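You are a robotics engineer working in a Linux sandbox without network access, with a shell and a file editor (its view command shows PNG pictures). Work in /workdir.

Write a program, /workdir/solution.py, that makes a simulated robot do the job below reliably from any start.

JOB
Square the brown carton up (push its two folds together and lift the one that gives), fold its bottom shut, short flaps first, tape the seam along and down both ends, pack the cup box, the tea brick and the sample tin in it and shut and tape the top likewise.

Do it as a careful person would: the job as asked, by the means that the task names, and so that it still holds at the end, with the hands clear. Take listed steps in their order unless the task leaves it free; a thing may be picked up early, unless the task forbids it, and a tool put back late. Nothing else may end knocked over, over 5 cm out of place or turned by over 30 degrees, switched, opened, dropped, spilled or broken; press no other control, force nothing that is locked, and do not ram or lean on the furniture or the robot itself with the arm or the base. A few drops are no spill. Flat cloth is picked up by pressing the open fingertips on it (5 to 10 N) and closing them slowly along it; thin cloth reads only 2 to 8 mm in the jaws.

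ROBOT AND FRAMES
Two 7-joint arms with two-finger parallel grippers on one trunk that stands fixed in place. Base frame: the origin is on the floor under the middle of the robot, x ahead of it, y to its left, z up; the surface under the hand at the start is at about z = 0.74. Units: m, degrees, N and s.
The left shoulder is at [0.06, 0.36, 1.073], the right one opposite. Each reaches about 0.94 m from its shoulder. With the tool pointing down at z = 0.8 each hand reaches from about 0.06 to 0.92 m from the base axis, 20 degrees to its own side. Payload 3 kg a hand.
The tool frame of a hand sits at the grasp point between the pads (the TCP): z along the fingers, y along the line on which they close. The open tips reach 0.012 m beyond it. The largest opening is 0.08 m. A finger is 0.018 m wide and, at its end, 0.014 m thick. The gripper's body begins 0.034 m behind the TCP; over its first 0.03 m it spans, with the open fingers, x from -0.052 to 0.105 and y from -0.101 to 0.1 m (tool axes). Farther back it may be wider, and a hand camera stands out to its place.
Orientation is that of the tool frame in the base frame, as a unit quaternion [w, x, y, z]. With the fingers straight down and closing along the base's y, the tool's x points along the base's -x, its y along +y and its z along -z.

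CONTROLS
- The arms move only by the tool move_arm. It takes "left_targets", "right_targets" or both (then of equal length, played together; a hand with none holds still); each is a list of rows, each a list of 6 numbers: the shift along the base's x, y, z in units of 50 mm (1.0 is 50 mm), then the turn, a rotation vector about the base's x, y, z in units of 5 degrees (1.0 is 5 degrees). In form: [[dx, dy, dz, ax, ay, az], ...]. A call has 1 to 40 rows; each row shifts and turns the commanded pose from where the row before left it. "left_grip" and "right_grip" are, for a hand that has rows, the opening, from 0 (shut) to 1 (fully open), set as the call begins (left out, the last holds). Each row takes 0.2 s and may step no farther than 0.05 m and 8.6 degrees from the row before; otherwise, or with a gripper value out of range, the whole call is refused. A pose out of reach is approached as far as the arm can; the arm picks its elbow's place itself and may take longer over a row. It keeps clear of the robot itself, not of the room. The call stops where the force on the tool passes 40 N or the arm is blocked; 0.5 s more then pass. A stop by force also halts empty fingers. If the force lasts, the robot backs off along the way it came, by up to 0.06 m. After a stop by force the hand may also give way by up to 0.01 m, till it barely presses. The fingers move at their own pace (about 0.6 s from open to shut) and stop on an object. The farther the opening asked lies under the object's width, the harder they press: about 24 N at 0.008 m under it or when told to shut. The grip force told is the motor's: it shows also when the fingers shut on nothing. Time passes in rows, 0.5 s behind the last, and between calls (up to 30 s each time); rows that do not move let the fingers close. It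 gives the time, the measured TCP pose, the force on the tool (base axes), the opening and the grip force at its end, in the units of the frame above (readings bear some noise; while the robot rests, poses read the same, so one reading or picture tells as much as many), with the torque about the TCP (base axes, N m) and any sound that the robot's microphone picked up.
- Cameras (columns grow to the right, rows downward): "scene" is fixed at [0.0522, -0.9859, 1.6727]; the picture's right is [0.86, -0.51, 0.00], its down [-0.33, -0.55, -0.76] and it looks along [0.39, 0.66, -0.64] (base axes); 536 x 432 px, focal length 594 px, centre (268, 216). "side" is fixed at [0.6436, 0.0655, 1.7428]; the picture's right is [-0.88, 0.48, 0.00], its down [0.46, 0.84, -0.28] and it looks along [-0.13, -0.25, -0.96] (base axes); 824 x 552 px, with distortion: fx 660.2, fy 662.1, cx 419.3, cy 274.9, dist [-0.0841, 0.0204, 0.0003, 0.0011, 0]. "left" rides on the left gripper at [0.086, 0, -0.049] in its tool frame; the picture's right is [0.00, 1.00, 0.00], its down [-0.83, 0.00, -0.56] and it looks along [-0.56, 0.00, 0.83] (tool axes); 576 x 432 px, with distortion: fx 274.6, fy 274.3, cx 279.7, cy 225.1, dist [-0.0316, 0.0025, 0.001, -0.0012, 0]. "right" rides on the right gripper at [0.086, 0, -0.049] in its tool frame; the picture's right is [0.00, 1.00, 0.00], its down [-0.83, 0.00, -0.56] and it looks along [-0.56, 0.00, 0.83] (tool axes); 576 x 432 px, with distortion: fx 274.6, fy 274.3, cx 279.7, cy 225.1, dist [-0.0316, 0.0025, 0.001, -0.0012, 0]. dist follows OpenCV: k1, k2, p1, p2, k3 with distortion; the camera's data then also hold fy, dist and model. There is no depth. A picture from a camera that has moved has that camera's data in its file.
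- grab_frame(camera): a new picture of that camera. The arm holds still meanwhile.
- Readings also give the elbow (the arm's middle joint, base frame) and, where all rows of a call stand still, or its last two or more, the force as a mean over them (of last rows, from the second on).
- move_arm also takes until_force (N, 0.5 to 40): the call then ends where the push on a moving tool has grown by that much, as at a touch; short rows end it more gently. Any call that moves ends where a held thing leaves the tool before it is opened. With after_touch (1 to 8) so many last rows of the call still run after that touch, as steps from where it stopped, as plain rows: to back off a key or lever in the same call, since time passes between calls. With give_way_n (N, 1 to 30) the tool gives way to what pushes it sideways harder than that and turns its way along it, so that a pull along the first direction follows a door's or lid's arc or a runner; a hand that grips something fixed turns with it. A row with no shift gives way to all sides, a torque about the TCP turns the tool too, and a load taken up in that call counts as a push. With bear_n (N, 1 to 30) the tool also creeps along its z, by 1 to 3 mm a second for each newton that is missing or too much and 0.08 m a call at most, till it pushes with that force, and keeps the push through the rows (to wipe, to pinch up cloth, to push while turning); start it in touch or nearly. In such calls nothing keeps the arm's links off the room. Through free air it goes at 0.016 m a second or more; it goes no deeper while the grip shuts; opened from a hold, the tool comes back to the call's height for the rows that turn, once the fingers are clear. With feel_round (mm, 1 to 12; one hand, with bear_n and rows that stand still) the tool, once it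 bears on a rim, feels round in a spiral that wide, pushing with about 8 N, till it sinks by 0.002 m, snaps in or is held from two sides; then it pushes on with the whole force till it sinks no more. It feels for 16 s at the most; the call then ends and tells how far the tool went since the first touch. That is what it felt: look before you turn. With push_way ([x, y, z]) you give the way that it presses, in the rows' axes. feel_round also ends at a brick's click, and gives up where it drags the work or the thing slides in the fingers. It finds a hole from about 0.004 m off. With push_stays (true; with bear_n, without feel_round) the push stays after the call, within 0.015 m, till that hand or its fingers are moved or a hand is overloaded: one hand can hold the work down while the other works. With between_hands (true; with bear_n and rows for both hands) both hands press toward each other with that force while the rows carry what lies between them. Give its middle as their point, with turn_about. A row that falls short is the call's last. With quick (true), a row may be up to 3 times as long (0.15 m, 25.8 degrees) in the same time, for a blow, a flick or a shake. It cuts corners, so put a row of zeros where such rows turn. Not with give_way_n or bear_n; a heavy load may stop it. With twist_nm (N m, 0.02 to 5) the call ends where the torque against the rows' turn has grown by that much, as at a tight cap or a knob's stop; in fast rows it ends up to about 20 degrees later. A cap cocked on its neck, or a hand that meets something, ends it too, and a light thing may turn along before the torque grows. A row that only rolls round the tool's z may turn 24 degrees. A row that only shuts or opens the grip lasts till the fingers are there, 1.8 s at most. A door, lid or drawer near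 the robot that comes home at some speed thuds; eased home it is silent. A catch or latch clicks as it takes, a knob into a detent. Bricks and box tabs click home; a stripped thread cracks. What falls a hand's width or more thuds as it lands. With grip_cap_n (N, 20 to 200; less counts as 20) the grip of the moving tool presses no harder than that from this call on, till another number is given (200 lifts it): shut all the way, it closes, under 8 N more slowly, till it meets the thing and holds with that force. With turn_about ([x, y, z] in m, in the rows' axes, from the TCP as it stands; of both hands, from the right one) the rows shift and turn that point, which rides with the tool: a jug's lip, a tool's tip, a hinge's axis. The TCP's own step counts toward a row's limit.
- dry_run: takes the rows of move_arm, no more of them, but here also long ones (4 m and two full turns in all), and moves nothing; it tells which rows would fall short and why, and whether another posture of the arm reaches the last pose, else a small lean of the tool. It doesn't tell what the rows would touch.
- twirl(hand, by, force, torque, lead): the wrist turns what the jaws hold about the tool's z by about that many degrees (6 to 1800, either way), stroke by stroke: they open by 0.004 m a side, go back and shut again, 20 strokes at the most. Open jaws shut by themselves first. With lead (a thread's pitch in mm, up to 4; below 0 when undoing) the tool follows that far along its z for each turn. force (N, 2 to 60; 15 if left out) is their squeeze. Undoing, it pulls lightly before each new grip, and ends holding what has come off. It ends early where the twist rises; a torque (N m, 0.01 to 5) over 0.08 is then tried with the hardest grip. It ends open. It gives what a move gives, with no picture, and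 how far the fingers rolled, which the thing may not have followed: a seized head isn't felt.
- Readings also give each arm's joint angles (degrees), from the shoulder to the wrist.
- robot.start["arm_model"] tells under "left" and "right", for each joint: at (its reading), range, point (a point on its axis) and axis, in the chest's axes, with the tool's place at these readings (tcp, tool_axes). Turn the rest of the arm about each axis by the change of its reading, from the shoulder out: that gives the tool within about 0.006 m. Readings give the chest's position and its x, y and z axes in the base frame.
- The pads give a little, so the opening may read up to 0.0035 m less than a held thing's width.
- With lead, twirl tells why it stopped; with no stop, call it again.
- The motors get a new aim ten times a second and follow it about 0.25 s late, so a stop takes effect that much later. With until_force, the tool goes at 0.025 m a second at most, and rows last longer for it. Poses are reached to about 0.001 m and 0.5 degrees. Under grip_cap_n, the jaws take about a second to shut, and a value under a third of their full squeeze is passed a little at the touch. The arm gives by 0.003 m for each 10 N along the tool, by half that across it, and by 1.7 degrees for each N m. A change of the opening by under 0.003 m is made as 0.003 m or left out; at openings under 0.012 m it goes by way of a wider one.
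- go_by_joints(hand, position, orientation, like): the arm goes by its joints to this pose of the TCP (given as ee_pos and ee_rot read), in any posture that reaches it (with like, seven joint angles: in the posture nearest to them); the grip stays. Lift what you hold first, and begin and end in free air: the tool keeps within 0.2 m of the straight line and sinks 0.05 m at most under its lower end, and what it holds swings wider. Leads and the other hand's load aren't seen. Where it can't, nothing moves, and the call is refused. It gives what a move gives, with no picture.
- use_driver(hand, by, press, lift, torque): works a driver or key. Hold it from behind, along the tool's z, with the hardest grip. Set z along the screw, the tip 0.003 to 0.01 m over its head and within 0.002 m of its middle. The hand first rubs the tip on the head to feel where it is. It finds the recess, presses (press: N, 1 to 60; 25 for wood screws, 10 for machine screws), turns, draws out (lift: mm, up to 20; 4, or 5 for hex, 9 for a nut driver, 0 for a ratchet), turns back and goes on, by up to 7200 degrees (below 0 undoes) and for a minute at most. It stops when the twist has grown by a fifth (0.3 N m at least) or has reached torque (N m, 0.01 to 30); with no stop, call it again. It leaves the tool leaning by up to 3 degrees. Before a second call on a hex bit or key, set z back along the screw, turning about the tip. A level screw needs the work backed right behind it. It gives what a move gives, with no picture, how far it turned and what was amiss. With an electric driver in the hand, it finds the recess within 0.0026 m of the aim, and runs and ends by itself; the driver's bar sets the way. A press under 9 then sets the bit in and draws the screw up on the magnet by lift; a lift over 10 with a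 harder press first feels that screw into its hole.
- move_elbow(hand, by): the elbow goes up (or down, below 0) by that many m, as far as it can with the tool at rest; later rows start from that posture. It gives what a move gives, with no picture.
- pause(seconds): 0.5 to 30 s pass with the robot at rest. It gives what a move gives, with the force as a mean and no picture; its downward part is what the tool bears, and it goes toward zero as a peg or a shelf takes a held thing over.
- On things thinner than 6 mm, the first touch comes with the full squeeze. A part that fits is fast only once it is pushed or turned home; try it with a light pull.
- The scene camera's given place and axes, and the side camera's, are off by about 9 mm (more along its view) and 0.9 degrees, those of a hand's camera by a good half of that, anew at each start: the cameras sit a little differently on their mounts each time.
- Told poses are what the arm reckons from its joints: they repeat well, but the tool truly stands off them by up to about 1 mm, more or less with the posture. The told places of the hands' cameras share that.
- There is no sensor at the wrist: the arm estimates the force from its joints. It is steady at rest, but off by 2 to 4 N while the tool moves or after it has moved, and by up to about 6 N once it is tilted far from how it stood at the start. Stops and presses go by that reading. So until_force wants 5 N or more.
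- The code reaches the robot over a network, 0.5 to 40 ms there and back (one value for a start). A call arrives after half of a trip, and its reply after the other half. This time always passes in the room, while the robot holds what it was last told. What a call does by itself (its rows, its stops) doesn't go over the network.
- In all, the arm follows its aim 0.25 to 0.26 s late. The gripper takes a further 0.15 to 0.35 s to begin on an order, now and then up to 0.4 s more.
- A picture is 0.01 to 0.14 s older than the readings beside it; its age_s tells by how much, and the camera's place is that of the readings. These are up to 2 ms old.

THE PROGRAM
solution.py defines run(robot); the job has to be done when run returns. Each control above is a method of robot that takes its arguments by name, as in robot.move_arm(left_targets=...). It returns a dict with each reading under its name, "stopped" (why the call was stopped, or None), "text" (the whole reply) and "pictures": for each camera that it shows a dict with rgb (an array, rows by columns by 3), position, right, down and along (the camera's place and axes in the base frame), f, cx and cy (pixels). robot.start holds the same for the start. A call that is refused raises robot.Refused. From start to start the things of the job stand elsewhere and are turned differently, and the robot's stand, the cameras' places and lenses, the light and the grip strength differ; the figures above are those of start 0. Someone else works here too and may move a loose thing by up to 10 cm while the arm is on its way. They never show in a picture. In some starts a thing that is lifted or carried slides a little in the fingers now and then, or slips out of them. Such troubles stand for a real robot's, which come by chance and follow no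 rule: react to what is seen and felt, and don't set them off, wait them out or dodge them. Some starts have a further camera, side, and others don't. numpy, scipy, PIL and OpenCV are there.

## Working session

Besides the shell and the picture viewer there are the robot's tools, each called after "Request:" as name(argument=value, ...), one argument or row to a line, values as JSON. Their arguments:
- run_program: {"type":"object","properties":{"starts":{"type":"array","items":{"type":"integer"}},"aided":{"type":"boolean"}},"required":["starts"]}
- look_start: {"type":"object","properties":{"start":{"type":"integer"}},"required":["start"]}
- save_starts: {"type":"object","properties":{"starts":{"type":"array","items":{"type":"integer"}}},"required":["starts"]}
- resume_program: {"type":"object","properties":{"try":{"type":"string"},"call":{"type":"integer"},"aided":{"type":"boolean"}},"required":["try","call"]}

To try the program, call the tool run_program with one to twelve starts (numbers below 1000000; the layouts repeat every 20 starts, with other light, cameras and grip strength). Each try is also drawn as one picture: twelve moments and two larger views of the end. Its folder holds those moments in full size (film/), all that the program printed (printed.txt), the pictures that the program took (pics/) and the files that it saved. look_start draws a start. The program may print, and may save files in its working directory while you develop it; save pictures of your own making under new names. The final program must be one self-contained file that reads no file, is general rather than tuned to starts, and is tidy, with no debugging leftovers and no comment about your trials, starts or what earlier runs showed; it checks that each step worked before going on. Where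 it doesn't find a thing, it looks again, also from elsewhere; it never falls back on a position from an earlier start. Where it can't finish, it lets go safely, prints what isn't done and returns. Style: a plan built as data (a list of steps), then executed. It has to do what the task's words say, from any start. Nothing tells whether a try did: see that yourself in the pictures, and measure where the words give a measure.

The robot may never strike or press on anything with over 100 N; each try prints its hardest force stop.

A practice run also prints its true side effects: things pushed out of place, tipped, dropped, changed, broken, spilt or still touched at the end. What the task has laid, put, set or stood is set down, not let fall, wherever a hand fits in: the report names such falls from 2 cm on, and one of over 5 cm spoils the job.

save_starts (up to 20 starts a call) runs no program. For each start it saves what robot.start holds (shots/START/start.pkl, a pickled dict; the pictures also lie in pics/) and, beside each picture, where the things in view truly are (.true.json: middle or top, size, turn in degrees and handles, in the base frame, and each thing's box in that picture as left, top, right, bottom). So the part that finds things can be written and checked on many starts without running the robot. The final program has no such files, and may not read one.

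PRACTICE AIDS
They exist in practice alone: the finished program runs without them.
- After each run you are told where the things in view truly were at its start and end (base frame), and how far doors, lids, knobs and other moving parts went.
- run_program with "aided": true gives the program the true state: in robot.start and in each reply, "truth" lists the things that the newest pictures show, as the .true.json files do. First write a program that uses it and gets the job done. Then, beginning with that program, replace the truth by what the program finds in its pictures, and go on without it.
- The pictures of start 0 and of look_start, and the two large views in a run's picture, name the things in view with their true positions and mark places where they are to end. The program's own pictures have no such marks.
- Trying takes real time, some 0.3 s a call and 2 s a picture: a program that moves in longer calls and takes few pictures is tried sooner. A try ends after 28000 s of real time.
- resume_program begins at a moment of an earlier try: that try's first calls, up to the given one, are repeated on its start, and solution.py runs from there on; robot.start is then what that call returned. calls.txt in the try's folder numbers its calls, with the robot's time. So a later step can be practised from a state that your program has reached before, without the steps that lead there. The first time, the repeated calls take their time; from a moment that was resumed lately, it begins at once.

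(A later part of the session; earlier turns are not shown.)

```bash
cd /workdir && cat src/f_steps.py
```

```text
# ------------------------------------------------------------------------------------- looking

OUTER = (LENGTH + CARD, WIDTH + CARD)
HIGH, LOW = 0.182, 0.113            # the long flaps' hinges: standing on the top flaps, and on the bottom

# Views of the table for the left hand, mirrored for the right: eye, target, the picture's down.
SURVEY = [((0.33, 0.42, 1.25), (0.52, 0.38, TABLE), (1, 0, 0)),
          ((0.32, 0.24, 1.20), (0.55, 0.15, TABLE), (1, 0, 0)),
          ((0.50, 0.48, 1.20), (0.55, 0.22, TABLE), (0, -1, 0)),
          ((0.64, 0.36, 1.22), (0.52, 0.25, TABLE), (-1, -1, 0))]


@dataclass
class Job:
    """The arms, and all that has been found out so far."""
    arms: Arms
    optics: dict = field(default_factory=dict)      # hand: mounting error, the table's grey
    things: dict = field(default_factory=dict)      # name: the thing as last seen or moved
    table: Table = None
    layout: Layout = None
    gun_rest: Thing = None
    held: str = None                                # name of the thing in a hand

    @property
    def carton(self):
        return self.things['carton']

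    def others(self, name):
        return [thing for key, thing in self.things.items() if key != name]

    def picture(self, hand):
        return View(self.arms.robot.grab_frame(camera=hand)['pictures'][hand], self.arms.opening(hand))

    def look(self, hand):
        return self.picture(hand).develop(*self.optics[hand])


def survey_pose(side, eye, target, down):
    return aim_camera(*(vec(*v) * (1, side, 1) for v in (eye, target, down)))


def survey(job):
    """Calibrates the hand cameras, finds the five things and maps the table."""
    views = {hand: [] for hand in HANDS}
    for viewpoint in SURVEY:
        job.arms.both(survey_pose, [viewpoint], grip=0.08)
        for hand in HANDS:
            views[hand].append(job.picture(hand))
    for hand in HANDS:
        job.optics[hand] = mounting_error(views[hand]), table_grey(views[hand])
    views = [view.develop(*job.optics[hand]) for hand in HANDS for view in views[hand]]
    wanted = {'carton': [flat_carton()], 'tape gun': [gun()], **{n: [good(n, size)] for n, size in GOODS.items()}}
    for name, variants in wanted.items():
        found = locate(views, variants, near(vec(0.5, -0.1), 0.75))
        if found is None or found.quality < 0.55:
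            raise Failed(f'the {name} was not found')
        job.things[name] = found
    job.things['carton'] = printed_end_first(views, job.carton)
    job.table = Table(bare_table(views, list(job.things.values())))
    job.layout = lay_out(job.table, job.things)


def stand_by(job, nudge=0.0):
    """Puts the open hands high to the left and right of the carton, their cameras on it."""
    middle = vec(np.clip(job.carton.x, 0.4, 0.6), np.clip(job.carton.y, -0.2, 0.12), 0.83)

    def pose(side):
        return aim_camera(middle + vec(0.03 + nudge, side * 0.28, 0.39), middle, -Y * side)

    job.arms.both(pose, [()], grip=0.08)
    for hand in HANDS:
        job.arms.relax(hand)


def see_carton(job, *variants):
    """Finds the carton, in one of these shapes, around the place where it is expected."""
    for nudge in (0, -0.12, 0.06):
        stand_by(job, nudge)
        views = [job.look(hand) for hand in HANDS]
        found = locate(views, variants, near(job.carton.place, 0.16), job.carton)
        if found is not None and found.quality > 0.55:
            found.yaw = job.carton.yaw + wrap(found.yaw - job.carton.yaw, found.period)
            job.things['carton'] = found
            return views
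    raise Failed('the carton is not as it should be')


def expect_carton(job, place, yaw):
    job.things['carton'] = job.carton.moved(place, yaw)


def carton_is(job, shape, yaw):
    """Looks whether the carton has taken this shape and turn, or still has the shape last seen."""
    see_carton(job, shape, job.carton)
    bent = np.abs(np.subtract(job.carton.joints, shape.joints))[1:] if job.carton.form is shape.form else [np.inf]
    return max(bent, default=0) < 22 and abs(wrap(job.carton.yaw - yaw, shape.period)) < 12


# ------------------------------------------------------------------------------------- the goods


def see_thing(job, name, hand, variants, hover):
    """Brings the hand over the thing till it is seen to lie where the hand waits for it.

    hover(thing) gives the hand's pose a little above the grip."""
    arms = job.arms
    for _ in range(5):
        last = job.things[name]
        place, rot = hover(last)
        if np.linalg.norm(arms.aim[hand][0] - place) > 0.04:
            arms.swivel(hand, at_height(place, max(place[2] + 0.06, min(arms.aim[hand][0][2], 1.0))), rot)
        arms.swivel(hand, place, rot, grip=0.08)
        found = locate([job.look(hand)], [last], near(last.place, 0.12), last)
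        if found is None or found.quality < 0.55:
            arms.go(hand, at_height(place, 1.0))
            search(job, name, hand, variants)
            continue
        job.things[name] = found
        if np.linalg.norm(found.place - last.place) < 0.012:
            return found
    raise Failed(f'the {name} could not be made out')


def search(job, name, hand, variants):
    """Looks for a thing from above, and then from other places, till it is found."""
    last, side = job.things[name].place, SIDE[hand]
    views = []
    for offset in ((-0.1, 0.12), (0.02, 0.24), (-0.2, 0.22), (-0.12, 0)):
        eye = vec(np.clip(last[0] + offset[0], 0.34, 0.6), side * np.clip(side * last[1] + offset[1], 0.2, 0.62), 1.15)
        with suppress(Failed):
            job.arms.swivel(hand, *aim_camera(eye, last, X / 2 - Y * side), grip=0.08)
        views.append(job.look(hand))
        found = locate(views, variants, near(last, 0.45)) if len(views) > 1 else None
        if found is not None and found.quality > 0.6:
            job.things[name] = found
            return
    raise Failed(f'the {name} was not found')


def ways_to_lie(name):
    sizes = {(max(a, b), min(a, b), c) for a, b, c in itertools.permutations(GOODS[name])}
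    return [good(name, size) for size in sorted(sizes, key=lambda size: size != GOODS[name])]


def grip_on_good(job, name, thing, depth, lean=0):
    """The left hand's pose that reaches `depth` below the thing's top and has the most room."""
    place = thing.place + Z * max(thing.size[2] + 0.012 - depth, 0.018)
    upright_tin = name == 'sample tin' and thing.size[0] == thing.size[1]
    yaws = range(-15, 250, 15) if upright_tin else [wrap(thing.yaw + half - 115) + 115 for half in (0, 180)]

    def cost(yaw):
        clash = job.table.clash(place, leaning(heading(yaw), lean), job.others(name))
        return 300 * clash + max(abs(yaw - 115) - 135, 0) + abs(yaw - 90) / 90

    return place, leaning(heading(min(yaws, key=cost)), lean)


def take_good(job, name, depth, lean=0):
    """Grips one of the goods `depth` below its top and lifts it."""
    arms = job.arms

    def hover(thing):
        place, rot = grip_on_good(job, name, thing, depth, lean)
        return at_height(place, TABLE + max(thing.size[2], 0.044) + 0.045), rot

    thing = see_thing(job, name, 'left', ways_to_lie(name), hover)
    arms.swivel('left', *hover(thing), grip=thing.size[1] + 0.018)
    arms.go('left', *grip_on_good(job, name, thing, depth, lean), step=0.015)
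    arms.grip('left', 0, grip_cap_n=200)
    if abs(arms.opening('left') - thing.size[1]) > 0.007:
        raise Failed(f'the {name} is not in the fingers')
    job.held = name
    arms.shift('left', Z * 0.06, step=0.015)


def let_go(job):
    job.held = None
    job.arms.grip('left', job.arms.opening('left') + 0.012)


def set_down(job, thing):
    """Sets the held one of the goods on the table, to lie like `thing`."""
    arms, name = job.arms, job.held
    place, rot = grip_on_good(job, name, thing, 0.028)
    arms.swivel('left', at_height(place, max(place[2] + 0.06, arms.aim['left'][0][2])), rot, step=0.025)
    arms.go('left', place + Z * 0.022, step=0.02)
    arms.go('left', place - Z * 0.003, step=0.003, until_force=6)
    let_go(job)
    arms.go('left', at_height(place, 0.9))
    job.things[name] = thing


def park_goods(job):
    """Sets aside those of the goods that lie where the carton or the hands have to go."""
    for name in in_the_way(job.things, job.layout.needed):
        parked = parking_place(job.table, job.layout.needed, job.things[name], job.others(name))
        if parked is None:
            raise Failed(f'there is no room for the {name}')
        take_good(job, name, 0.028)
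        set_down(job, parked)


def room_is_made(job):
    return not in_the_way(job.things, job.layout.needed)


def pack(job, name, along, camera, lowest, lean=0):
    """Lowers a thing into the box as far as the hand goes, `along` from the middle, and lets go.

    `camera` is the hand's turn against the box, `lowest` the height it aims at."""
    arms, carton = job.arms, job.carton

    def pose(along, z, camera):
        return at_height(carton.place + heading(carton.yaw) * along, z), leaning(heading(carton.yaw + camera), lean)

    entry = along - 0.015 * np.sign(along)
    askew = 140 if camera == 90 else camera
    take_good(job, name, 0.012, lean)
    arms.go('left', at_height(arms.aim['left'][0], 0.965), step=0.025)
    arms.swivel('left', *pose(entry, 0.965, askew), step=0.025)
    arms.go('left', *pose(entry, 0.875, askew), step=0.02)
    arms.move({'left': [pose(along, 0.872, camera), pose(along, lowest, camera)]}, step=0.008, swing=4)
    let_go(job)
    arms.move({'left': [pose(along, 0.872, camera), pose(entry, 0.88, camera), pose(entry, 1.0, camera)]}, step=0.025)


def is_packed(job, name):
    """Looks into the box for the thing."""
    see_carton(job, job.carton)
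    job.arms.swivel('left', *aim_camera(job.carton.place + vec(0, 0.04, 0.36), job.carton.place, -Y))
    view = job.look('left')
    job.things.pop(name)
    return True


# ------------------------------------------------------------------------------------ the carton


def lies_ready(job):
    job.things['carton'] = printed_end_first(see_carton(job, flat_carton()), job.carton)
    goal = job.layout.flat
    return np.linalg.norm(job.carton.place - goal.place) < 0.015 and abs(wrap(job.carton.yaw - goal.yaw)) < 5


def lay_ready(job):
    """Drags the flat carton under the fingertips to where it is squared, its folds to the left and right."""
    arms = job.arms
    for _ in range(9):
        if lies_ready(job):
            return
        flat, goal = job.carton, job.layout.flat
        way = job.table.drag_way(flat, goal, job.others('carton'))
        way = [pose for pose in way if abs(pose[2] - flat.yaw) < 55]
        flip = min((0, 180), key=lambda flip: abs(wrap((flat.yaw + way[-1][2]) / 2 + flip + 125)))

        def pose(x, y, yaw, z):
            return vec(x, y, z) + heading(yaw) * 0.03, leaning(heading(yaw + flip), 0)

        arms.swivel('right', *pose(*way[0], 0.9))
        arms.go('right', *pose(*way[0], TABLE + 0.033))
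        if not arms.go('right', *pose(*way[0], TABLE + 0.012), step=0.002, until_force=6):
            raise Failed('the carton was not felt')
        pressed = arms.aim['right'][0][2] - 0.003
        arms.move({'right': [pose(*point, pressed) for point in way]}, step=0.012, swing=3)
        arms.shift('right', Z * 0.08)
        expect_carton(job, way[-1][:2], way[-1][2])
    raise Failed('the carton does not follow the hand')


# The fold that gives: angle of the side wall, slack for both hands, the pusher's lean, a drop of its grip.
RISING = [(8, 0, 0, 0), (15, 0.005, 0, 0), (25, 0.004, 0, 0.008), (35, 0.002, 10, 0),
          (45, 0.001, 25, 0), (55, 0, 35, 0), (62, 0, 40, 0), (68, 0, 40, 0)]


def square_up(job):
    """Pushes the two folds together, lifts the one that gives, and bends it past square so that it stays."""
    arms, flat = job.arms, job.carton
    u = heading(flat.yaw)

    def point(along, height):
        return flat.place + u * along + Z * height

    def pusher(lean):
        return leaning(u, -lean)

    def tip(lean):
        return pusher(lean) @ vec(-0.009, 0, 0.004)

    blocker = leaning(-u, 6)
    arms.move({'left': [(point(-0.19, 0.2), blocker), (point(-0.186, 0.03), blocker)],
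               'right': [(point(0.195, 0.2), pusher(0)), (point(0.188, 0.035), pusher(0))]}, grip=0.048)
    arms.go('left', point(-0.186, 0), step=0.002, until_force=6)
    arms.go('right', point(0.188, 0.02), step=0.005)
    if not arms.go('right', point(0.15, 0.02), step=0.003, until_force=8):
        raise Failed('the fold was not felt')
    left, right = arms.aim['left'][0] + u * 0.012, arms.aim['right'][0] - u * 0.012
    arms.move({'left': [(left, blocker)], 'right': [(right, pusher(0))]}, step=0.004)
    fold, last = right + tip(0), 2
    for angle, slack, lean, drop in RISING:
        fold = fold + 0.14 * (u * (cos(angle) - cos(last)) + Z * (sin(angle) - sin(last))) + u * slack - Z * drop
        left, last = left - u * slack, angle
        arms.move({'left': [(left, blocker)], 'right': [(fold - tip(lean), pusher(lean))]}, step=0.008, swing=5)
    right = arms.aim['right'][0] + Z * 0.003
    arms.go('left', left - u * 0.008, step=0.003)
    for k in range(1, 5):
        arms.move({'left': [(left - u * 0.008 * (k + 1) + Z * 0.005 * k, blocker)],
                   'right': [(right - u * 0.012 * k, pusher(40))]}, step=0.004)
    arms.move({'left': [(left - u * 0.08 + Z * 0.05, blocker), (left - u * 0.2 + Z * 0.3, blocker)]})
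    for _ in range(9):
        arms.shift('right', -u * 0.012, step=0.003, bear_n=15, push_way=[0, 0, -1])
    arms.shift('right', u * 0.075 + Z * 0.04, step=0.006)
    arms.shift('right', u * 0.02 + Z * 0.08)
    expect_carton(job, flat.place - FLAT_FROM_WORK, flat.yaw + 90)


def is_square(job):
    see_carton(job, *(lying_tube(angle) for angle in (87, 60, 30)))
    return abs(job.carton.joints[0] - 90) < 10


def roll(job, way, half, heights, grasp, lean=42, yaw=0):
    """Clamps the carton between the hands and gives it a quarter turn, its top away from the robot or toward it.

    `half` is half its width, `heights` its middle's before and after, `grasp` the point held (ahead, up)."""
    arms, start, goal = job.arms, job.carton, job.layout.work
    wrist = turn(Y, -12 if way > 0 else 78) @ Z

    def pose(side, gap, angle=0, lift=0.0):
        share = angle / 90
        spin = turn(Z, start.yaw * (1 - share)) @ turn(Y, way * angle)
        middle = start.place + (goal - start.place) * share
        middle[2] += heights[0] * cos(angle) + heights[1] * sin(angle) + lift
        return (middle + spin @ vec(grasp[0], side * (half + 0.014 + gap), grasp[1]),
                spin @ tool(-(Y * side * sin(lean) + wrist * cos(lean)), Y * side))

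    arms.both(pose, [(0.07, 0, 0.17), (0.03, 0, 0.05), (0.02, 0)], grip=0.04)
    arms.both(pose, [(-0.004, 0)], step=0.005)
    arms.both(pose, [(-0.004, angle, 0.012) for angle in range(0, 91, 6)])
    arms.both(pose, [(-0.004, 90, -0.001)], step=0.004)
    arms.both(pose, [(0.02, 90)], step=0.01)
    arms.both(pose, [(0.05, 90, 0.16)])
    expect_carton(job, goal, yaw)


def flap_poses(job, out, reach, hinge):
    """Poses for hands at two opposite flaps, the left one's toward `out`, from (inward, up, lean) at the hinge."""
    def pose(side, inward, up, lean):
        return job.carton.place + out * side * (reach - inward) + Z * (hinge + up), leaning(out * side, lean)
    return pose


def fold_short_bottom(job):
    """Folds the short flaps from both sides, far past level, so that they come to rest level."""
    arms = job.arms
    pose = flap_poses(job, -heading(job.carton.yaw), LENGTH / 2, HIGH - 0.004)
    arms.both(pose, [(-0.04, 0.13, 55), (-0.03, 0.055, 55)], grip=0.032)
    arms.both(pose, [(-0.01, 0.055, 55), (0.005, 0.052, 55), (0.018, 0.042, 55), (0.022, 0.03, 55),
                     (0.02, 0.018, 50)], step=0.008)
    arms.both(pose, [(0.016, 0.006, 42), (0.009, -0.004, 29)], step=0.004)
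    arms.wait(12)
    arms.both(pose, [(0.01, 0.04, 40), (-0.03, 0.15, 30)])


def swing_round(job):
    """Takes the box by its near long flap and slides it round, so that its seam points away from the robot."""
    arms, start, goal = job.arms, job.carton, job.layout.work

    def pose(share, lift):
        yaw = start.yaw * (1 - share)
        flap = start.place + (goal - start.place) * share + heading(yaw - 90) * WIDTH / 2
        return flap + Z * (HIGH + 0.053 + lift), leaning(heading(yaw), 0)

    arms.move({'right': [pose(0, 0.08), pose(0, 0)]}, grip=0.032)
    arms.grip('right', 0)
    if not 0.001 < arms.opening('right') < 0.008:
        raise Failed('the flap is not in the fingers')
    arms.move({'right': [pose(share, 0.002) for share in np.linspace(0, 1, 13)] + [pose(1, 0)]})
    arms.grip('right', 0.032)
    arms.go('right', *pose(1, 0.08))
    expect_carton(job, goal, 0)


def fold_long(job, hinge, start):
    """Folds both long flaps down from the angle `start` at which they stand, and holds them a while."""
    arms = job.arms
    pose = flap_poses(job, heading(job.carton.yaw + 90), WIDTH / 2, hinge)

    def behind(angle):
        radius = 0.045 - 0.003 * max(angle, 0) / 90
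        return (radius * sin(angle) - 0.017 * cos(angle), radius * cos(angle) + 0.017 * sin(angle),
                np.interp(angle, (-45, 15), (62, 45)))

    if start < 0:
        arms.both(pose, [(-0.12, 0.16, 55), (-0.095, 0.014, 62)], grip=0.032)
    else:
        arms.both(pose, [(-0.05, 0.12, 45), (-0.03, 0.05, 45)], grip=0.032)
    arms.both(pose, [behind(angle) for angle in range(start, 31, 15)], step=0.008)
    arms.both(pose, [behind(angle) for angle in (45, 60, 75, 85, 90)], step=0.008)
    arms.wait(12)
    arms.both(pose, [(0.02, 0.07, 45)], step=0.01)
    arms.both(pose, [(-0.05, 0.16, 35)])


def twist(job, spot, yaw, height):
    """Clamps the box by its long walls and sets it at one of the layout's spots, turned to `yaw`."""
    arms, start, goal = job.arms, job.carton, getattr(job.layout, spot)

    def pose(side, gap, share=0.0, lift=0.0):
        out = heading(start.yaw + (yaw - start.yaw) * share + 90 * side)
        middle = start.place + (goal - start.place) * share + Z * (height - 0.03 + lift)
        return middle + out * (OUTER[1] / 2 + 0.013 + gap), leaning(out, 22)

    arms.both(pose, [(0.05, 0, 0.17), (0.025, 0, 0.06), (0.02, 0)], grip=0.056)
    arms.both(pose, [(-0.004, 0)], step=0.005)
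    arms.both(pose, [(-0.004, share, 0.004) for share in np.linspace(0, 1, 8)] + [(-0.004, 1)], step=0.02)
    arms.both(pose, [(0.02, 1)], step=0.01)
    arms.both(pose, [(0.04, 1, 0.17)])
    expect_carton(job, goal, yaw)


def splay(job):
    """Bends the long top flaps outward, to make room for the hand."""
    arms = job.arms
    pose = flap_poses(job, heading(job.carton.yaw + 90), WIDTH / 2, LOW)
    arms.both(pose, [(-0.03, 0.18, 25), (0.026, 0.11, 25)], grip=0.032)
    arms.both(pose, [(0.026, 0.053, 25)], step=0.02)
    arms.both(pose, [(-0.02, 0.053, 25), (-0.04, 0.042, 25), (-0.05, 0.025, 25), (-0.05, 0.008, 25)], step=0.005)
    arms.wait(6)
    arms.both(pose, [(-0.05, 0.09, 25), (-0.08, 0.18, 25)])


def fold_short_top(job):
    """Folds the short flaps with one hand at the far end and one at the near end, far past level."""
    arms = job.arms
    out = heading(job.carton.yaw) * (1 if job.carton.y > 0 else -1)
    pose = flap_poses(job, out, LENGTH / 2, LOW - 0.004)

    def aside(side, up):
        place, rot = pose(side, -0.04, up, 12)
        return place + Y * side * 0.17, rot

    arms.both(aside, [(0.25,)], grip=0.032)
    arms.both(pose, [(-0.03, 0.17, 12), (-0.028, 0.056, 12)])
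    arms.both(pose, [(0, 0.056, 12), (0.018, 0.052, 12), (0.03, 0.038, 12), (0.034, 0.016, 12)], step=0.008)
    arms.both(pose, [(0.03, 0, 12), (0.026, -0.011, 12), (0.024, -0.014, 12)], step=0.004)
    arms.wait(12)
    arms.both(pose, [(0.025, 0.04, 12), (-0.02, 0.17, 12)])
    arms.both(aside, [(0.25,)])


# -------------------------------------------------------------------------------------- taping

TAPING_YAW = 27                     # the seam points past the right shoulder, so that the arm can follow it
GUN_GRIP = vec(-0.187, 0.034, 0)
HAND_ON_GUN = turn(Y, 15) @ leaning(-X, 0)


def hand_for_gun(roller, rot):
    return roller + rot @ GUN_GRIP, rot @ HAND_ON_GUN


def take_gun(job):
    arms = job.arms

    def pose(thing, lift=0.06):
        return hand_for_gun(thing.place + Z * (0.029 + lift), turn(Z, thing.yaw))

    thing = see_thing(job, 'tape gun', 'right', [gun()], pose)
    job.gun_rest = job.gun_rest or thing
    arms.go('right', *pose(thing), grip=0.048)
    arms.go('right', *pose(thing, 0), step=0.02)
    arms.grip('right', 0, grip_cap_n=200)
    arms.wait(0.5)
    if not 0.017 < arms.opening('right') < 0.026:
        raise Failed('the tape gun is not in the fingers')
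    job.held = 'tape gun'
    arms.go('right', *pose(thing, 0.06), step=0.015)
    arms.go('right', *pose(thing, 0.16), step=0.025)


def put_gun_back(job):
    arms, rest = job.arms, job.gun_rest

    def pose(lift):
        return hand_for_gun(rest.place + Z * (0.029 + lift), turn(Z, rest.yaw))

    arms.move({'right': [pose(0.18), pose(0.02)]}, step=0.03)
    arms.go('right', *pose(-0.012), step=0.002, until_force=5)
    job.held = None
    arms.grip('right', 0.048)
    arms.go('right', *pose(0.2))
    job.things['tape gun'] = rest


def tape(job, height):
    """Rolls tape up the far end, along the seam and down the near end, while the left hand holds the flaps down."""
    arms, yaw = job.arms, job.carton.yaw
    u, w = heading(yaw), heading(yaw + 90)

    def point(along, up, across=0.0):
        return job.carton.place + u * along + w * across + Z * (height + 0.002 + up)

    def gun_at(along, up, pitch, across=0.0):
        return hand_for_gun(point(along, up, across), turn(Z, yaw) @ turn(Y, pitch) @ turn(X, 90))

    def roller(pose):
        offset = pose[0] - pose[1] @ HAND_ON_GUN.T @ GUN_GRIP - point(0, 0)
        return offset @ u, offset[2]

    def steer(*waypoints, step=0.006, **options):
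        arms.move({'right': [gun_at(*waypoint) for waypoint in waypoints]}, step=step, **options)

    def hold_flaps(along, up, opening):
        arms.move({'left': [(point(along, 0.16), leaning(u, 0)), (point(along, 0.075), leaning(u, 0))]}, grip=0.076)
        arms.go('left', point(along, 0.035), step=0.01)
        arms.go('left', point(along, up), step=0.006, grip=opening)

    take_gun(job)
    steer((0.1, 0.12, 40, -0.22), step=0.04)
    hold_flaps(-0.065, 0.007, 0.048)
    steer((0.14, 0.08, 90), (0.135, 0.04, 100), (0.127, -0.05, 100), step=0.03)
    steer((0.119, -0.06, 100))
    arms.bear('right', 8, -u)
    along, up = roller(arms.aim['right'])
    steer((along, up + 0.057, 100), bear_n=8, push_way=(-u).tolist())
    along, _ = roller(arms.aim['right'])
    steer((along, 0.01, 100), (along - 0.002, 0.02, 96), (0.1, 0.02, 90))
    arms.bear('right', 6, -Z, 18)
    slid = roller(arms.pose('right'))[1] - 0.0112

    def on_top(along, pitch):
        give = 0.0045 * (0.15 + 1.04 * cos(pitch) ** 2)
        return along - slid * cos(pitch), 0.011 + slid * sin(pitch) - give, pitch

    steer(on_top(0.083, 90))
    arms.move({'left': [(point(-0.065, 0.06), leaning(u, 0)), (point(-0.03, 0.15, 0.2), leaning(u, 0)),
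                        (point(0.07, 0.17, 0.2), leaning(u, 0))]})
    steer(*(on_top(*stop) for stop in ((0.068, 77), (0.053, 65), (0.035, 53), (0.015, 42), (-0.025, 35),
                                       (-0.065, 28), (-0.098, 22))))
    arms.go('left', point(0.07, 0.06), grip=0.068)
    arms.go('left', point(0.07, 0.003), step=0.01)
    steer(on_top(-0.112, 20), (-0.12 - slid, 0.002, 20), (-0.12 - slid, -0.004, 20))
    arms.bear('right', 6, u, 14)
    along, _ = roller(arms.aim['right'])
    steer((along, -0.06 + slid * sin(20), 20), bear_n=6, push_way=u.tolist())
    along, up = roller(arms.pose('right'))
    steer((along - 0.004, up - 0.01, 25), (along - 0.006, up - 0.02, 35), (along - 0.012, up - 0.02, 42),
          (-0.15, -0.078, 42))
    steer((-0.15, 0.05, 45), step=0.04)
    arms.move({'right': [gun_at(-0.1, 0.12, 40, -0.25)]})
    arms.go('left', point(0.07, 0.17))
    put_gun_back(job)


def is_taped(job, height):
    """Looks at the box from beyond its two ends: tape has to lie along the seam and down both of them."""
    if not carton_is(job, box(*OUTER, height + 0.002), job.carton.yaw):
        return False
    carton = job.carton
    top = carton.place + Z * (height + 0.002)

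    def pose(side):
        out = heading(carton.yaw + 40) * side
        return aim_camera(top + out * 0.29 + Z * 0.19, top, -out)

    job.arms.both(pose, [()])
    views = [job.look(hand) for hand in HANDS]
    return True
```

```bash
cd /workdir && cat src/g_main.py dev/hook.py dv.py lg.sh dev/rv.py
```

```text
# ------------------------------------------------------------------------------------- the plan


@dataclass
class Step:
    text: str
    action: callable
    check: callable = None          # looks whether it worked; without one, the action has looked itself
    tries: int = 3


def looks(yaw, *size, **flaps):
    return partial(carton_is, shape=box(*size, **flaps), yaw=yaw)


def packing(name, **details):
    return Step(f'pack the {name}', partial(pack, name=name, **details), partial(is_packed, name=name), tries=5)


def taping(face, height):
    return Step(f'tape the {face}', partial(tape, height=height), partial(is_taped, height=height), tries=5)


PLAN = [
    Step('survey the table', survey),
    Step('make room for the carton', park_goods, room_is_made, tries=6),
    Step('lay the flat carton ready', lay_ready),
    Step('square the carton up', square_up, is_square, tries=1),
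    Step('stand it bottom up',
         partial(roll, way=1, half=OUTER[0] / 2, heights=(0.0735, 0.1255), grasp=(-0.015, 0.04), lean=45, yaw=-90),
         looks(-90, *OUTER, HIGH, short=0, long=0)),
    Step('fold the short bottom flaps', fold_short_bottom, looks(-90, *OUTER, HIGH, long=0)),
    Step('turn its seam away from the robot', swing_round, looks(0, *OUTER, HIGH, long=0)),
    Step('fold the long bottom flaps', partial(fold_long, hinge=HIGH, start=0), looks(0, *OUTER, HIGH, long=52)),
    Step('set it for taping the bottom', partial(twist, spot='taping', yaw=TAPING_YAW, height=HIGH),
         looks(TAPING_YAW, *OUTER, HIGH, long=52)),
    taping('bottom', HIGH),
    Step('set it straight', partial(twist, spot='work', yaw=0, height=HIGH), looks(0, *OUTER, HIGH + 0.002)),
    Step('roll it onto its end', partial(roll, way=-1, half=OUTER[1] / 2, heights=(0.092, 0.104), grasp=(-0.005, 0.048)),
         looks(0, HIGH + 0.002, OUTER[1], OUTER[0])),
    Step('roll it upright', partial(roll, way=-1, half=OUTER[1] / 2, heights=(0.104, 0.092), grasp=(-0.012, 0.035)),
         looks(0, *OUTER, LOW, short=0, long=0)),
    Step('open its top wide', splay, looks(0, *OUTER, LOW, short=0, long=-56)),
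    packing('cup box', along=0.034, camera=180, lowest=0.816),
    packing('tea brick', along=0.0, camera=90, lowest=0.822),
    packing('sample tin', along=-0.061, camera=0, lowest=0.823, lean=15),
    Step('fold the short top flaps', fold_short_top, looks(0, *OUTER, LOW, long=-56)),
    Step('fold the long top flaps', partial(fold_long, hinge=LOW, start=-60), looks(0, *OUTER, LOW, long=48)),
    Step('set it for taping the top', partial(twist, spot='taping', yaw=TAPING_YAW, height=LOW),
         looks(TAPING_YAW, *OUTER, LOW, long=48)),
    taping('top', LOW),
]


def withdraw(job):
    """Lifts the hands clear, puts back what one of them holds, and opens them."""
    arms = job.arms
    for hand in HANDS:
        with suppress(Failed):
            if job.held is None:
                arms.grip(hand, min(arms.opening(hand) + 0.012, 0.08))
            arms.go(hand, at_height(arms.aim[hand][0], np.clip(arms.aim[hand][0][2] + 0.12, 1.0, 1.2)), step=0.025)
    with suppress(Failed):
        if job.held == 'tape gun':
            put_gun_back(job)
        elif job.held:
            set_down(job, job.things[job.held])


def carry_out(job, step):
    """Tries the step till it is seen to have worked. Tells whether it has."""
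    for _ in range(step.tries):
        try:
            step.action(job)
            if step.check is None:
                return True
        except Failed as trouble:
            print(f'{step.text}: {trouble}')
            if isinstance(trouble, Slipped):
                job.held = None
            withdraw(job)
        try:
            if step.check is not None and step.check(job):
                return True
        except Failed as trouble:
            print(f'{step.text}: {trouble}')
            break
    return False


def run(robot):
    job = Job(Arms(robot))
    for index, step in enumerate(PLAN):
        if not carry_out(job, step):
            withdraw(job)
            print('Not done:', '; '.join(left.text for left in PLAN[index:]))
            return
    print('All steps are done.')


# ================================================================= DEV HOOK
import pickle, base64, time, traceback
np.set_printoptions(precision=3, suppress=True, linewidth=200)
LOG = open('log.txt', 'w')
def log(*a): print(*a, file=LOG, flush=True)
class Proxy:
    def __init__(s, r, n=0):
        s._r = r; s.start = r.start; s.Refused = r.Refused; s.n = n; s.truth = {}; s.last = r.start; s.fresh = {}; s.job = None
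    def __getattr__(s, k):
        f = getattr(s._r, k)
        def call(**kw):
            o = f(**kw); s.n += 1; s.last = o
            for t in o.get('truth') or []:
                b = s.truth.get(t['name'])
                if b and 'centre' in t and 'now' not in t and ('carton' not in t['name']) and np.linalg.norm(np.subtract(t['centre'], b['centre'])) > 0.006 and t['name'] != getattr(s.job, 'held', None):
                    log('  MOVED', t['name'], np.array(b['centre']), np.array(t['centre']), t['yaw'], t['tilt'])
            for t in o.get('truth') or []: s.truth[t['name']] = t; s.fresh[t['name']] = t
            if k == 'grab_frame':
                log(f'   .{s.n} pic {kw["camera"]}')
            else:
                hs = [h for h in HANDS if h + '_targets' in kw or kw.get('hand') == h] or HANDS
                log(f'   .{s.n} {o["clock"]:.0f}s {k[:4]}', *[f"{h[0]}{np.array(o[h+'_ee_pos'])} F{np.round(o[h+'_wrist_force']).astype(int)} g{o[h+'_grip_width']*1000:.0f} q{np.round(o[h+'_joint angles']).astype(int)}" for h in hs], (o.get('stopped') or '')[:60], o.get('heard') or '', changed(o))
            return o
        return call
def angles(o):
    T = {t['name']: t for t in o.get('truth') or []} if 'clock' in o else o
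    return ' '.join(''.join(w[0] for w in k.split()[2:]) + '=%d' % t['now'] for k, t in sorted(T.items()) if 'now' in t and 'carton' in k and abs(t['now']) > 1.5 and 'back wall' not in k and 'left wall' not in k)
def true_carton(T, flat):
    g = lambda n: vec(*T['brown carton' + n]['centre'])
    if flat and 'brown carton' in T: return g('') + heading(T['brown carton']['yaw']) * 0.07, T['brown carton']['yaw']
    for a, b in ((' left wall', ' right wall'), ('', ' back wall')):
        if 'brown carton' + a in T and 'brown carton' + b in T and 'centre' in T['brown carton' + a]:
            d = g(b) - g(a)
            if np.hypot(*d[:2]) > 0.1: return (g(a) + g(b)) / 2, yaw_of(d)
    return None
_see = see_carton
def see_carton(job, *variants):
    P = job.arms.robot; P.fresh = {}; t0 = time.process_time()
    try:
        return _see(job, *variants)
    finally:
        c = job.carton; tc = true_carton(P.fresh, not variants[0].joints)
        log('  SEE carton %.3f %.3f %.1f' % (c.x, c.y, c.yaw), 'q%.2f' % c.quality, np.round(c.joints), 'err', None if tc is None else (np.round((c.place - tc[0])[:2] * 1000, 1), round(wrap(c.yaw - tc[1], 90), 1)), angles(P.fresh), 'cpu %.1f' % (time.process_time() - t0))
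_locate = locate
def locate(views, variants, *a):
    f = _locate(views, variants, *a)
    log('    locate', variants[0].colours[0], None if f is None else '%.4f %.4f %.1f q%.2f %s' % (f.x, f.y, f.yaw, f.quality, np.round(f.joints)))
    return f
_thing = see_thing
def see_thing(job, name, *a):
    c = _thing(job, name, *a); t = job.arms.robot.truth.get('red tape gun' if 'gun' in name else name)
    if t:
        p = vec(*t['centre']) - ('gun' in name) * turn(Z, t['yaw']) @ vec(-0.1415, 0.0505, 0)
        log('  SEE', name, 'q%.2f' % c.quality, 'err', np.round((c.place - p)[:2] * 1000, 1), round(wrap(c.yaw - t['yaw'], c.period), 1), 'tilt', t['tilt'])
    return c
def dump(job, index):
    th = lambda t: None if t is None else (t.x, t.y, t.yaw, t.size, t.joints)
    L = job.layout
    S = {k: v for k, v in vars(job).items() if k not in ('arms', 'things', 'layout', 'gun_rest', 'table')}
    pickle.dump(dict(index=index, n=job.arms.robot.n, rest=S, things={k: th(t) for k, t in job.things.items()}, gun=th(job.gun_rest), aim=job.arms.aim,
                     table=job.table and vars(job.table), layout=L and (L.work, L.taping, th(L.flat), L.needed)), open(f'state_{index}.pkl', 'wb'))
def restore(job, S):
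    mv = lambda t, v: None if v is None else t.moved(v[:2], v[2])
    vars(job).update(S['rest']); job.table = Table.__new__(Table); vars(job.table).update(S['table']); job.arms.aim = S['aim']
    for k, v in S['things'].items():
        job.things[k] = mv(good(k, v[3]) if k in GOODS else gun() if 'gun' in k else flat_carton() if S['index'] < 4 else box(*OUTER, LOW), v)
    if S['index'] >= 4:
        ch = ALL[S['index'] - 1].raw
        shape = ch.keywords['shape'] if getattr(ch, 'func', 0) is carton_is else lying_tube() if S['index'] == 4 else box(*OUTER, HIGH + .002) if S['index'] == 10 else box(*OUTER, LOW, short=0, long=-56)
        job.things['carton'] = mv(shape, S['things']['carton'])
    job.gun_rest = mv(gun(), S['gun']); w, t, f, n = S['layout']; job.layout = Layout(w, t, mv(flat_carton(), f), n)
def wrap_step(index, step):
    action = step.action; step.raw = step.check
    def act(job, **kw):
        if job.arms.robot.at != index: dump(job, index)
        job.arms.robot.at = index
        log(f'STEP {index} {step.text} call {job.arms.robot.n} t={job.arms.reply["clock"]:.0f}')
        try: action(job, **kw)
        except Failed as e:
            log('  FAILED', e); raise
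        if index == 0: log('  layout', job.layout.work, job.layout.taping, 'edge', job.table.edge, {k: (round(t.x, 3), round(t.y, 3), round(t.yaw)) for k, t in job.things.items()})
    step.action = act
    check = step.check
    def chk(job):
        try: r = check(job)
        except Failed as e:
            log('  FAILED check', e); raise
        if not r: log('  FAILED check')
        return r
    if check: step.check = chk
_run, _Job, ALL = run, Job, list(PLAN)
def run(robot):
    global Job
    S = pickle.loads(zlib.decompress(base64.b64decode(STATE))) if STATE else None
    P = Proxy(robot, S['n'] if S else 0); P.at = -1
    for i, s in enumerate(PLAN): wrap_step(i, s)
    del PLAN[STOP:]
    jobs = []
    def Job(arms):
        job = _Job(arms); jobs.append(job); P.job = job
        if S: restore(job, S)
        return job
    if S: del PLAN[:S['index']]
    try: _run(P)
    except Exception: log(traceback.format_exc()); print(traceback.format_exc()[-600:])
    if P.at == STOP - 1: dump(jobs[0], STOP)
    log('END call', P.n, P.last.get('clock'), angles(P.truth))
import zlib
_was = {}
def changed(o):
    out = []
    for w in angles(o).split():
        k, v = w.split('=')
        if abs(int(v) - _was.get(k, 0)) > 1: out.append(w); _was[k] = int(v)
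    return ' '.join(out)
#!/usr/bin/env python3
# dv.py [STOP] [RUN INDEX] : build dev solution; with RUN INDEX resume state
import sys,glob,zlib,base64,pickle,os,py_compile
a=sys.argv[1:]; stop=int(a[0]) if a else 99; st=''
if len(a)>2:
    d=sorted(glob.glob('/workdir/runs/'+a[1]+'*'))[-1]; raw=open(f'{d}/state_{a[2]}.pkl','rb').read(); st=base64.b64encode(zlib.compress(raw)).decode(); print(os.path.basename(d),'call',pickle.loads(raw)['n'])
s=''.join(open(f).read() for f in sorted(glob.glob('/workdir/src/*.py')))+open('/workdir/dev/hook.py').read()+f'STOP={stop}\nSTATE={st!r}\n'
if os.environ.get('X'): s+=open(os.environ['X']).read()
open('/workdir/solution.py','w').write(s); py_compile.compile('/workdir/solution.py',doraise=True)
#!/bin/bash
# lg.sh RUN [STEP] : overview, or the details of one step
f=$(ls -d /workdir/runs/$1* | tail -1)/log.txt
if [ -z "$2" ]; then grep -E "^STEP|SEE|FAILED|MOVED|layout|^END|Error" $f | sed 's/np.float64//g; s/array//g; s/ cpu.*//' | cut -c1-150
else awk -v s="$2" '/^STEP/{c=($2==s)} c' $f | sed "s/np.float64//g; s/array//g; s/move //; $([ -z "$3" ] && echo 's/ q\[[^]]*\]//g')" | grep -v " pic " | tr -s ' ' | cut -c1-190; fi
# helpers to look at pictures of a run
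exec(open('/workdir/dev/vis.py').read())
import glob,json
def rundir(r): return sorted(glob.glob('/workdir/runs/'+r+'*'))[-1]
def state(r,i=None):
    d=rundir(r); f=f'{d}/state_{i}.pkl' if i is not None else sorted(glob.glob(d+'/state_*.pkl'))[-1]
    return pickle.load(open(f,'rb'))
def pics(r): return [f[:-4] for f in sorted(glob.glob(rundir(r)+'/pics/*.png'),key=lambda f:int(os.path.basename(f).split('_')[0])) if f.endswith(('left.png','right.png'))]
def rview(f,opt,opening=0.08):
    p=json.load(open(f+'.json')); p['rgb']=cv2.imread(f+'.png')[:,:,::-1]
    return View(p,opening).develop(*opt[f.split('_')[-1]])
def unfold(v,c,yaw,H,img=None):
    s,w=np.meshgrid(np.arange(-0.2,0.2,0.0007),np.arange(-0.06,0.06,0.0007)); e=0.1037
    P=np.dstack([np.clip(s,-e,e),w,H+0.002-np.maximum(np.abs(s)-e,0)])@turn(Z,yaw).T+vec(c[0],c[1],TABLE)
    im=cv2.remap(v.rgb if img is None else img,v.project(P).astype(np.float32),None,cv2.INTER_LINEAR)
    for k in (-0.05,0,):
        for sg in(1,-1): im[:8,int((sg*(e-k)+0.2)/0.0007)]=255
    return im
```

```bash
cd /workdir && ./dv.py
```

```text
(no output)
```

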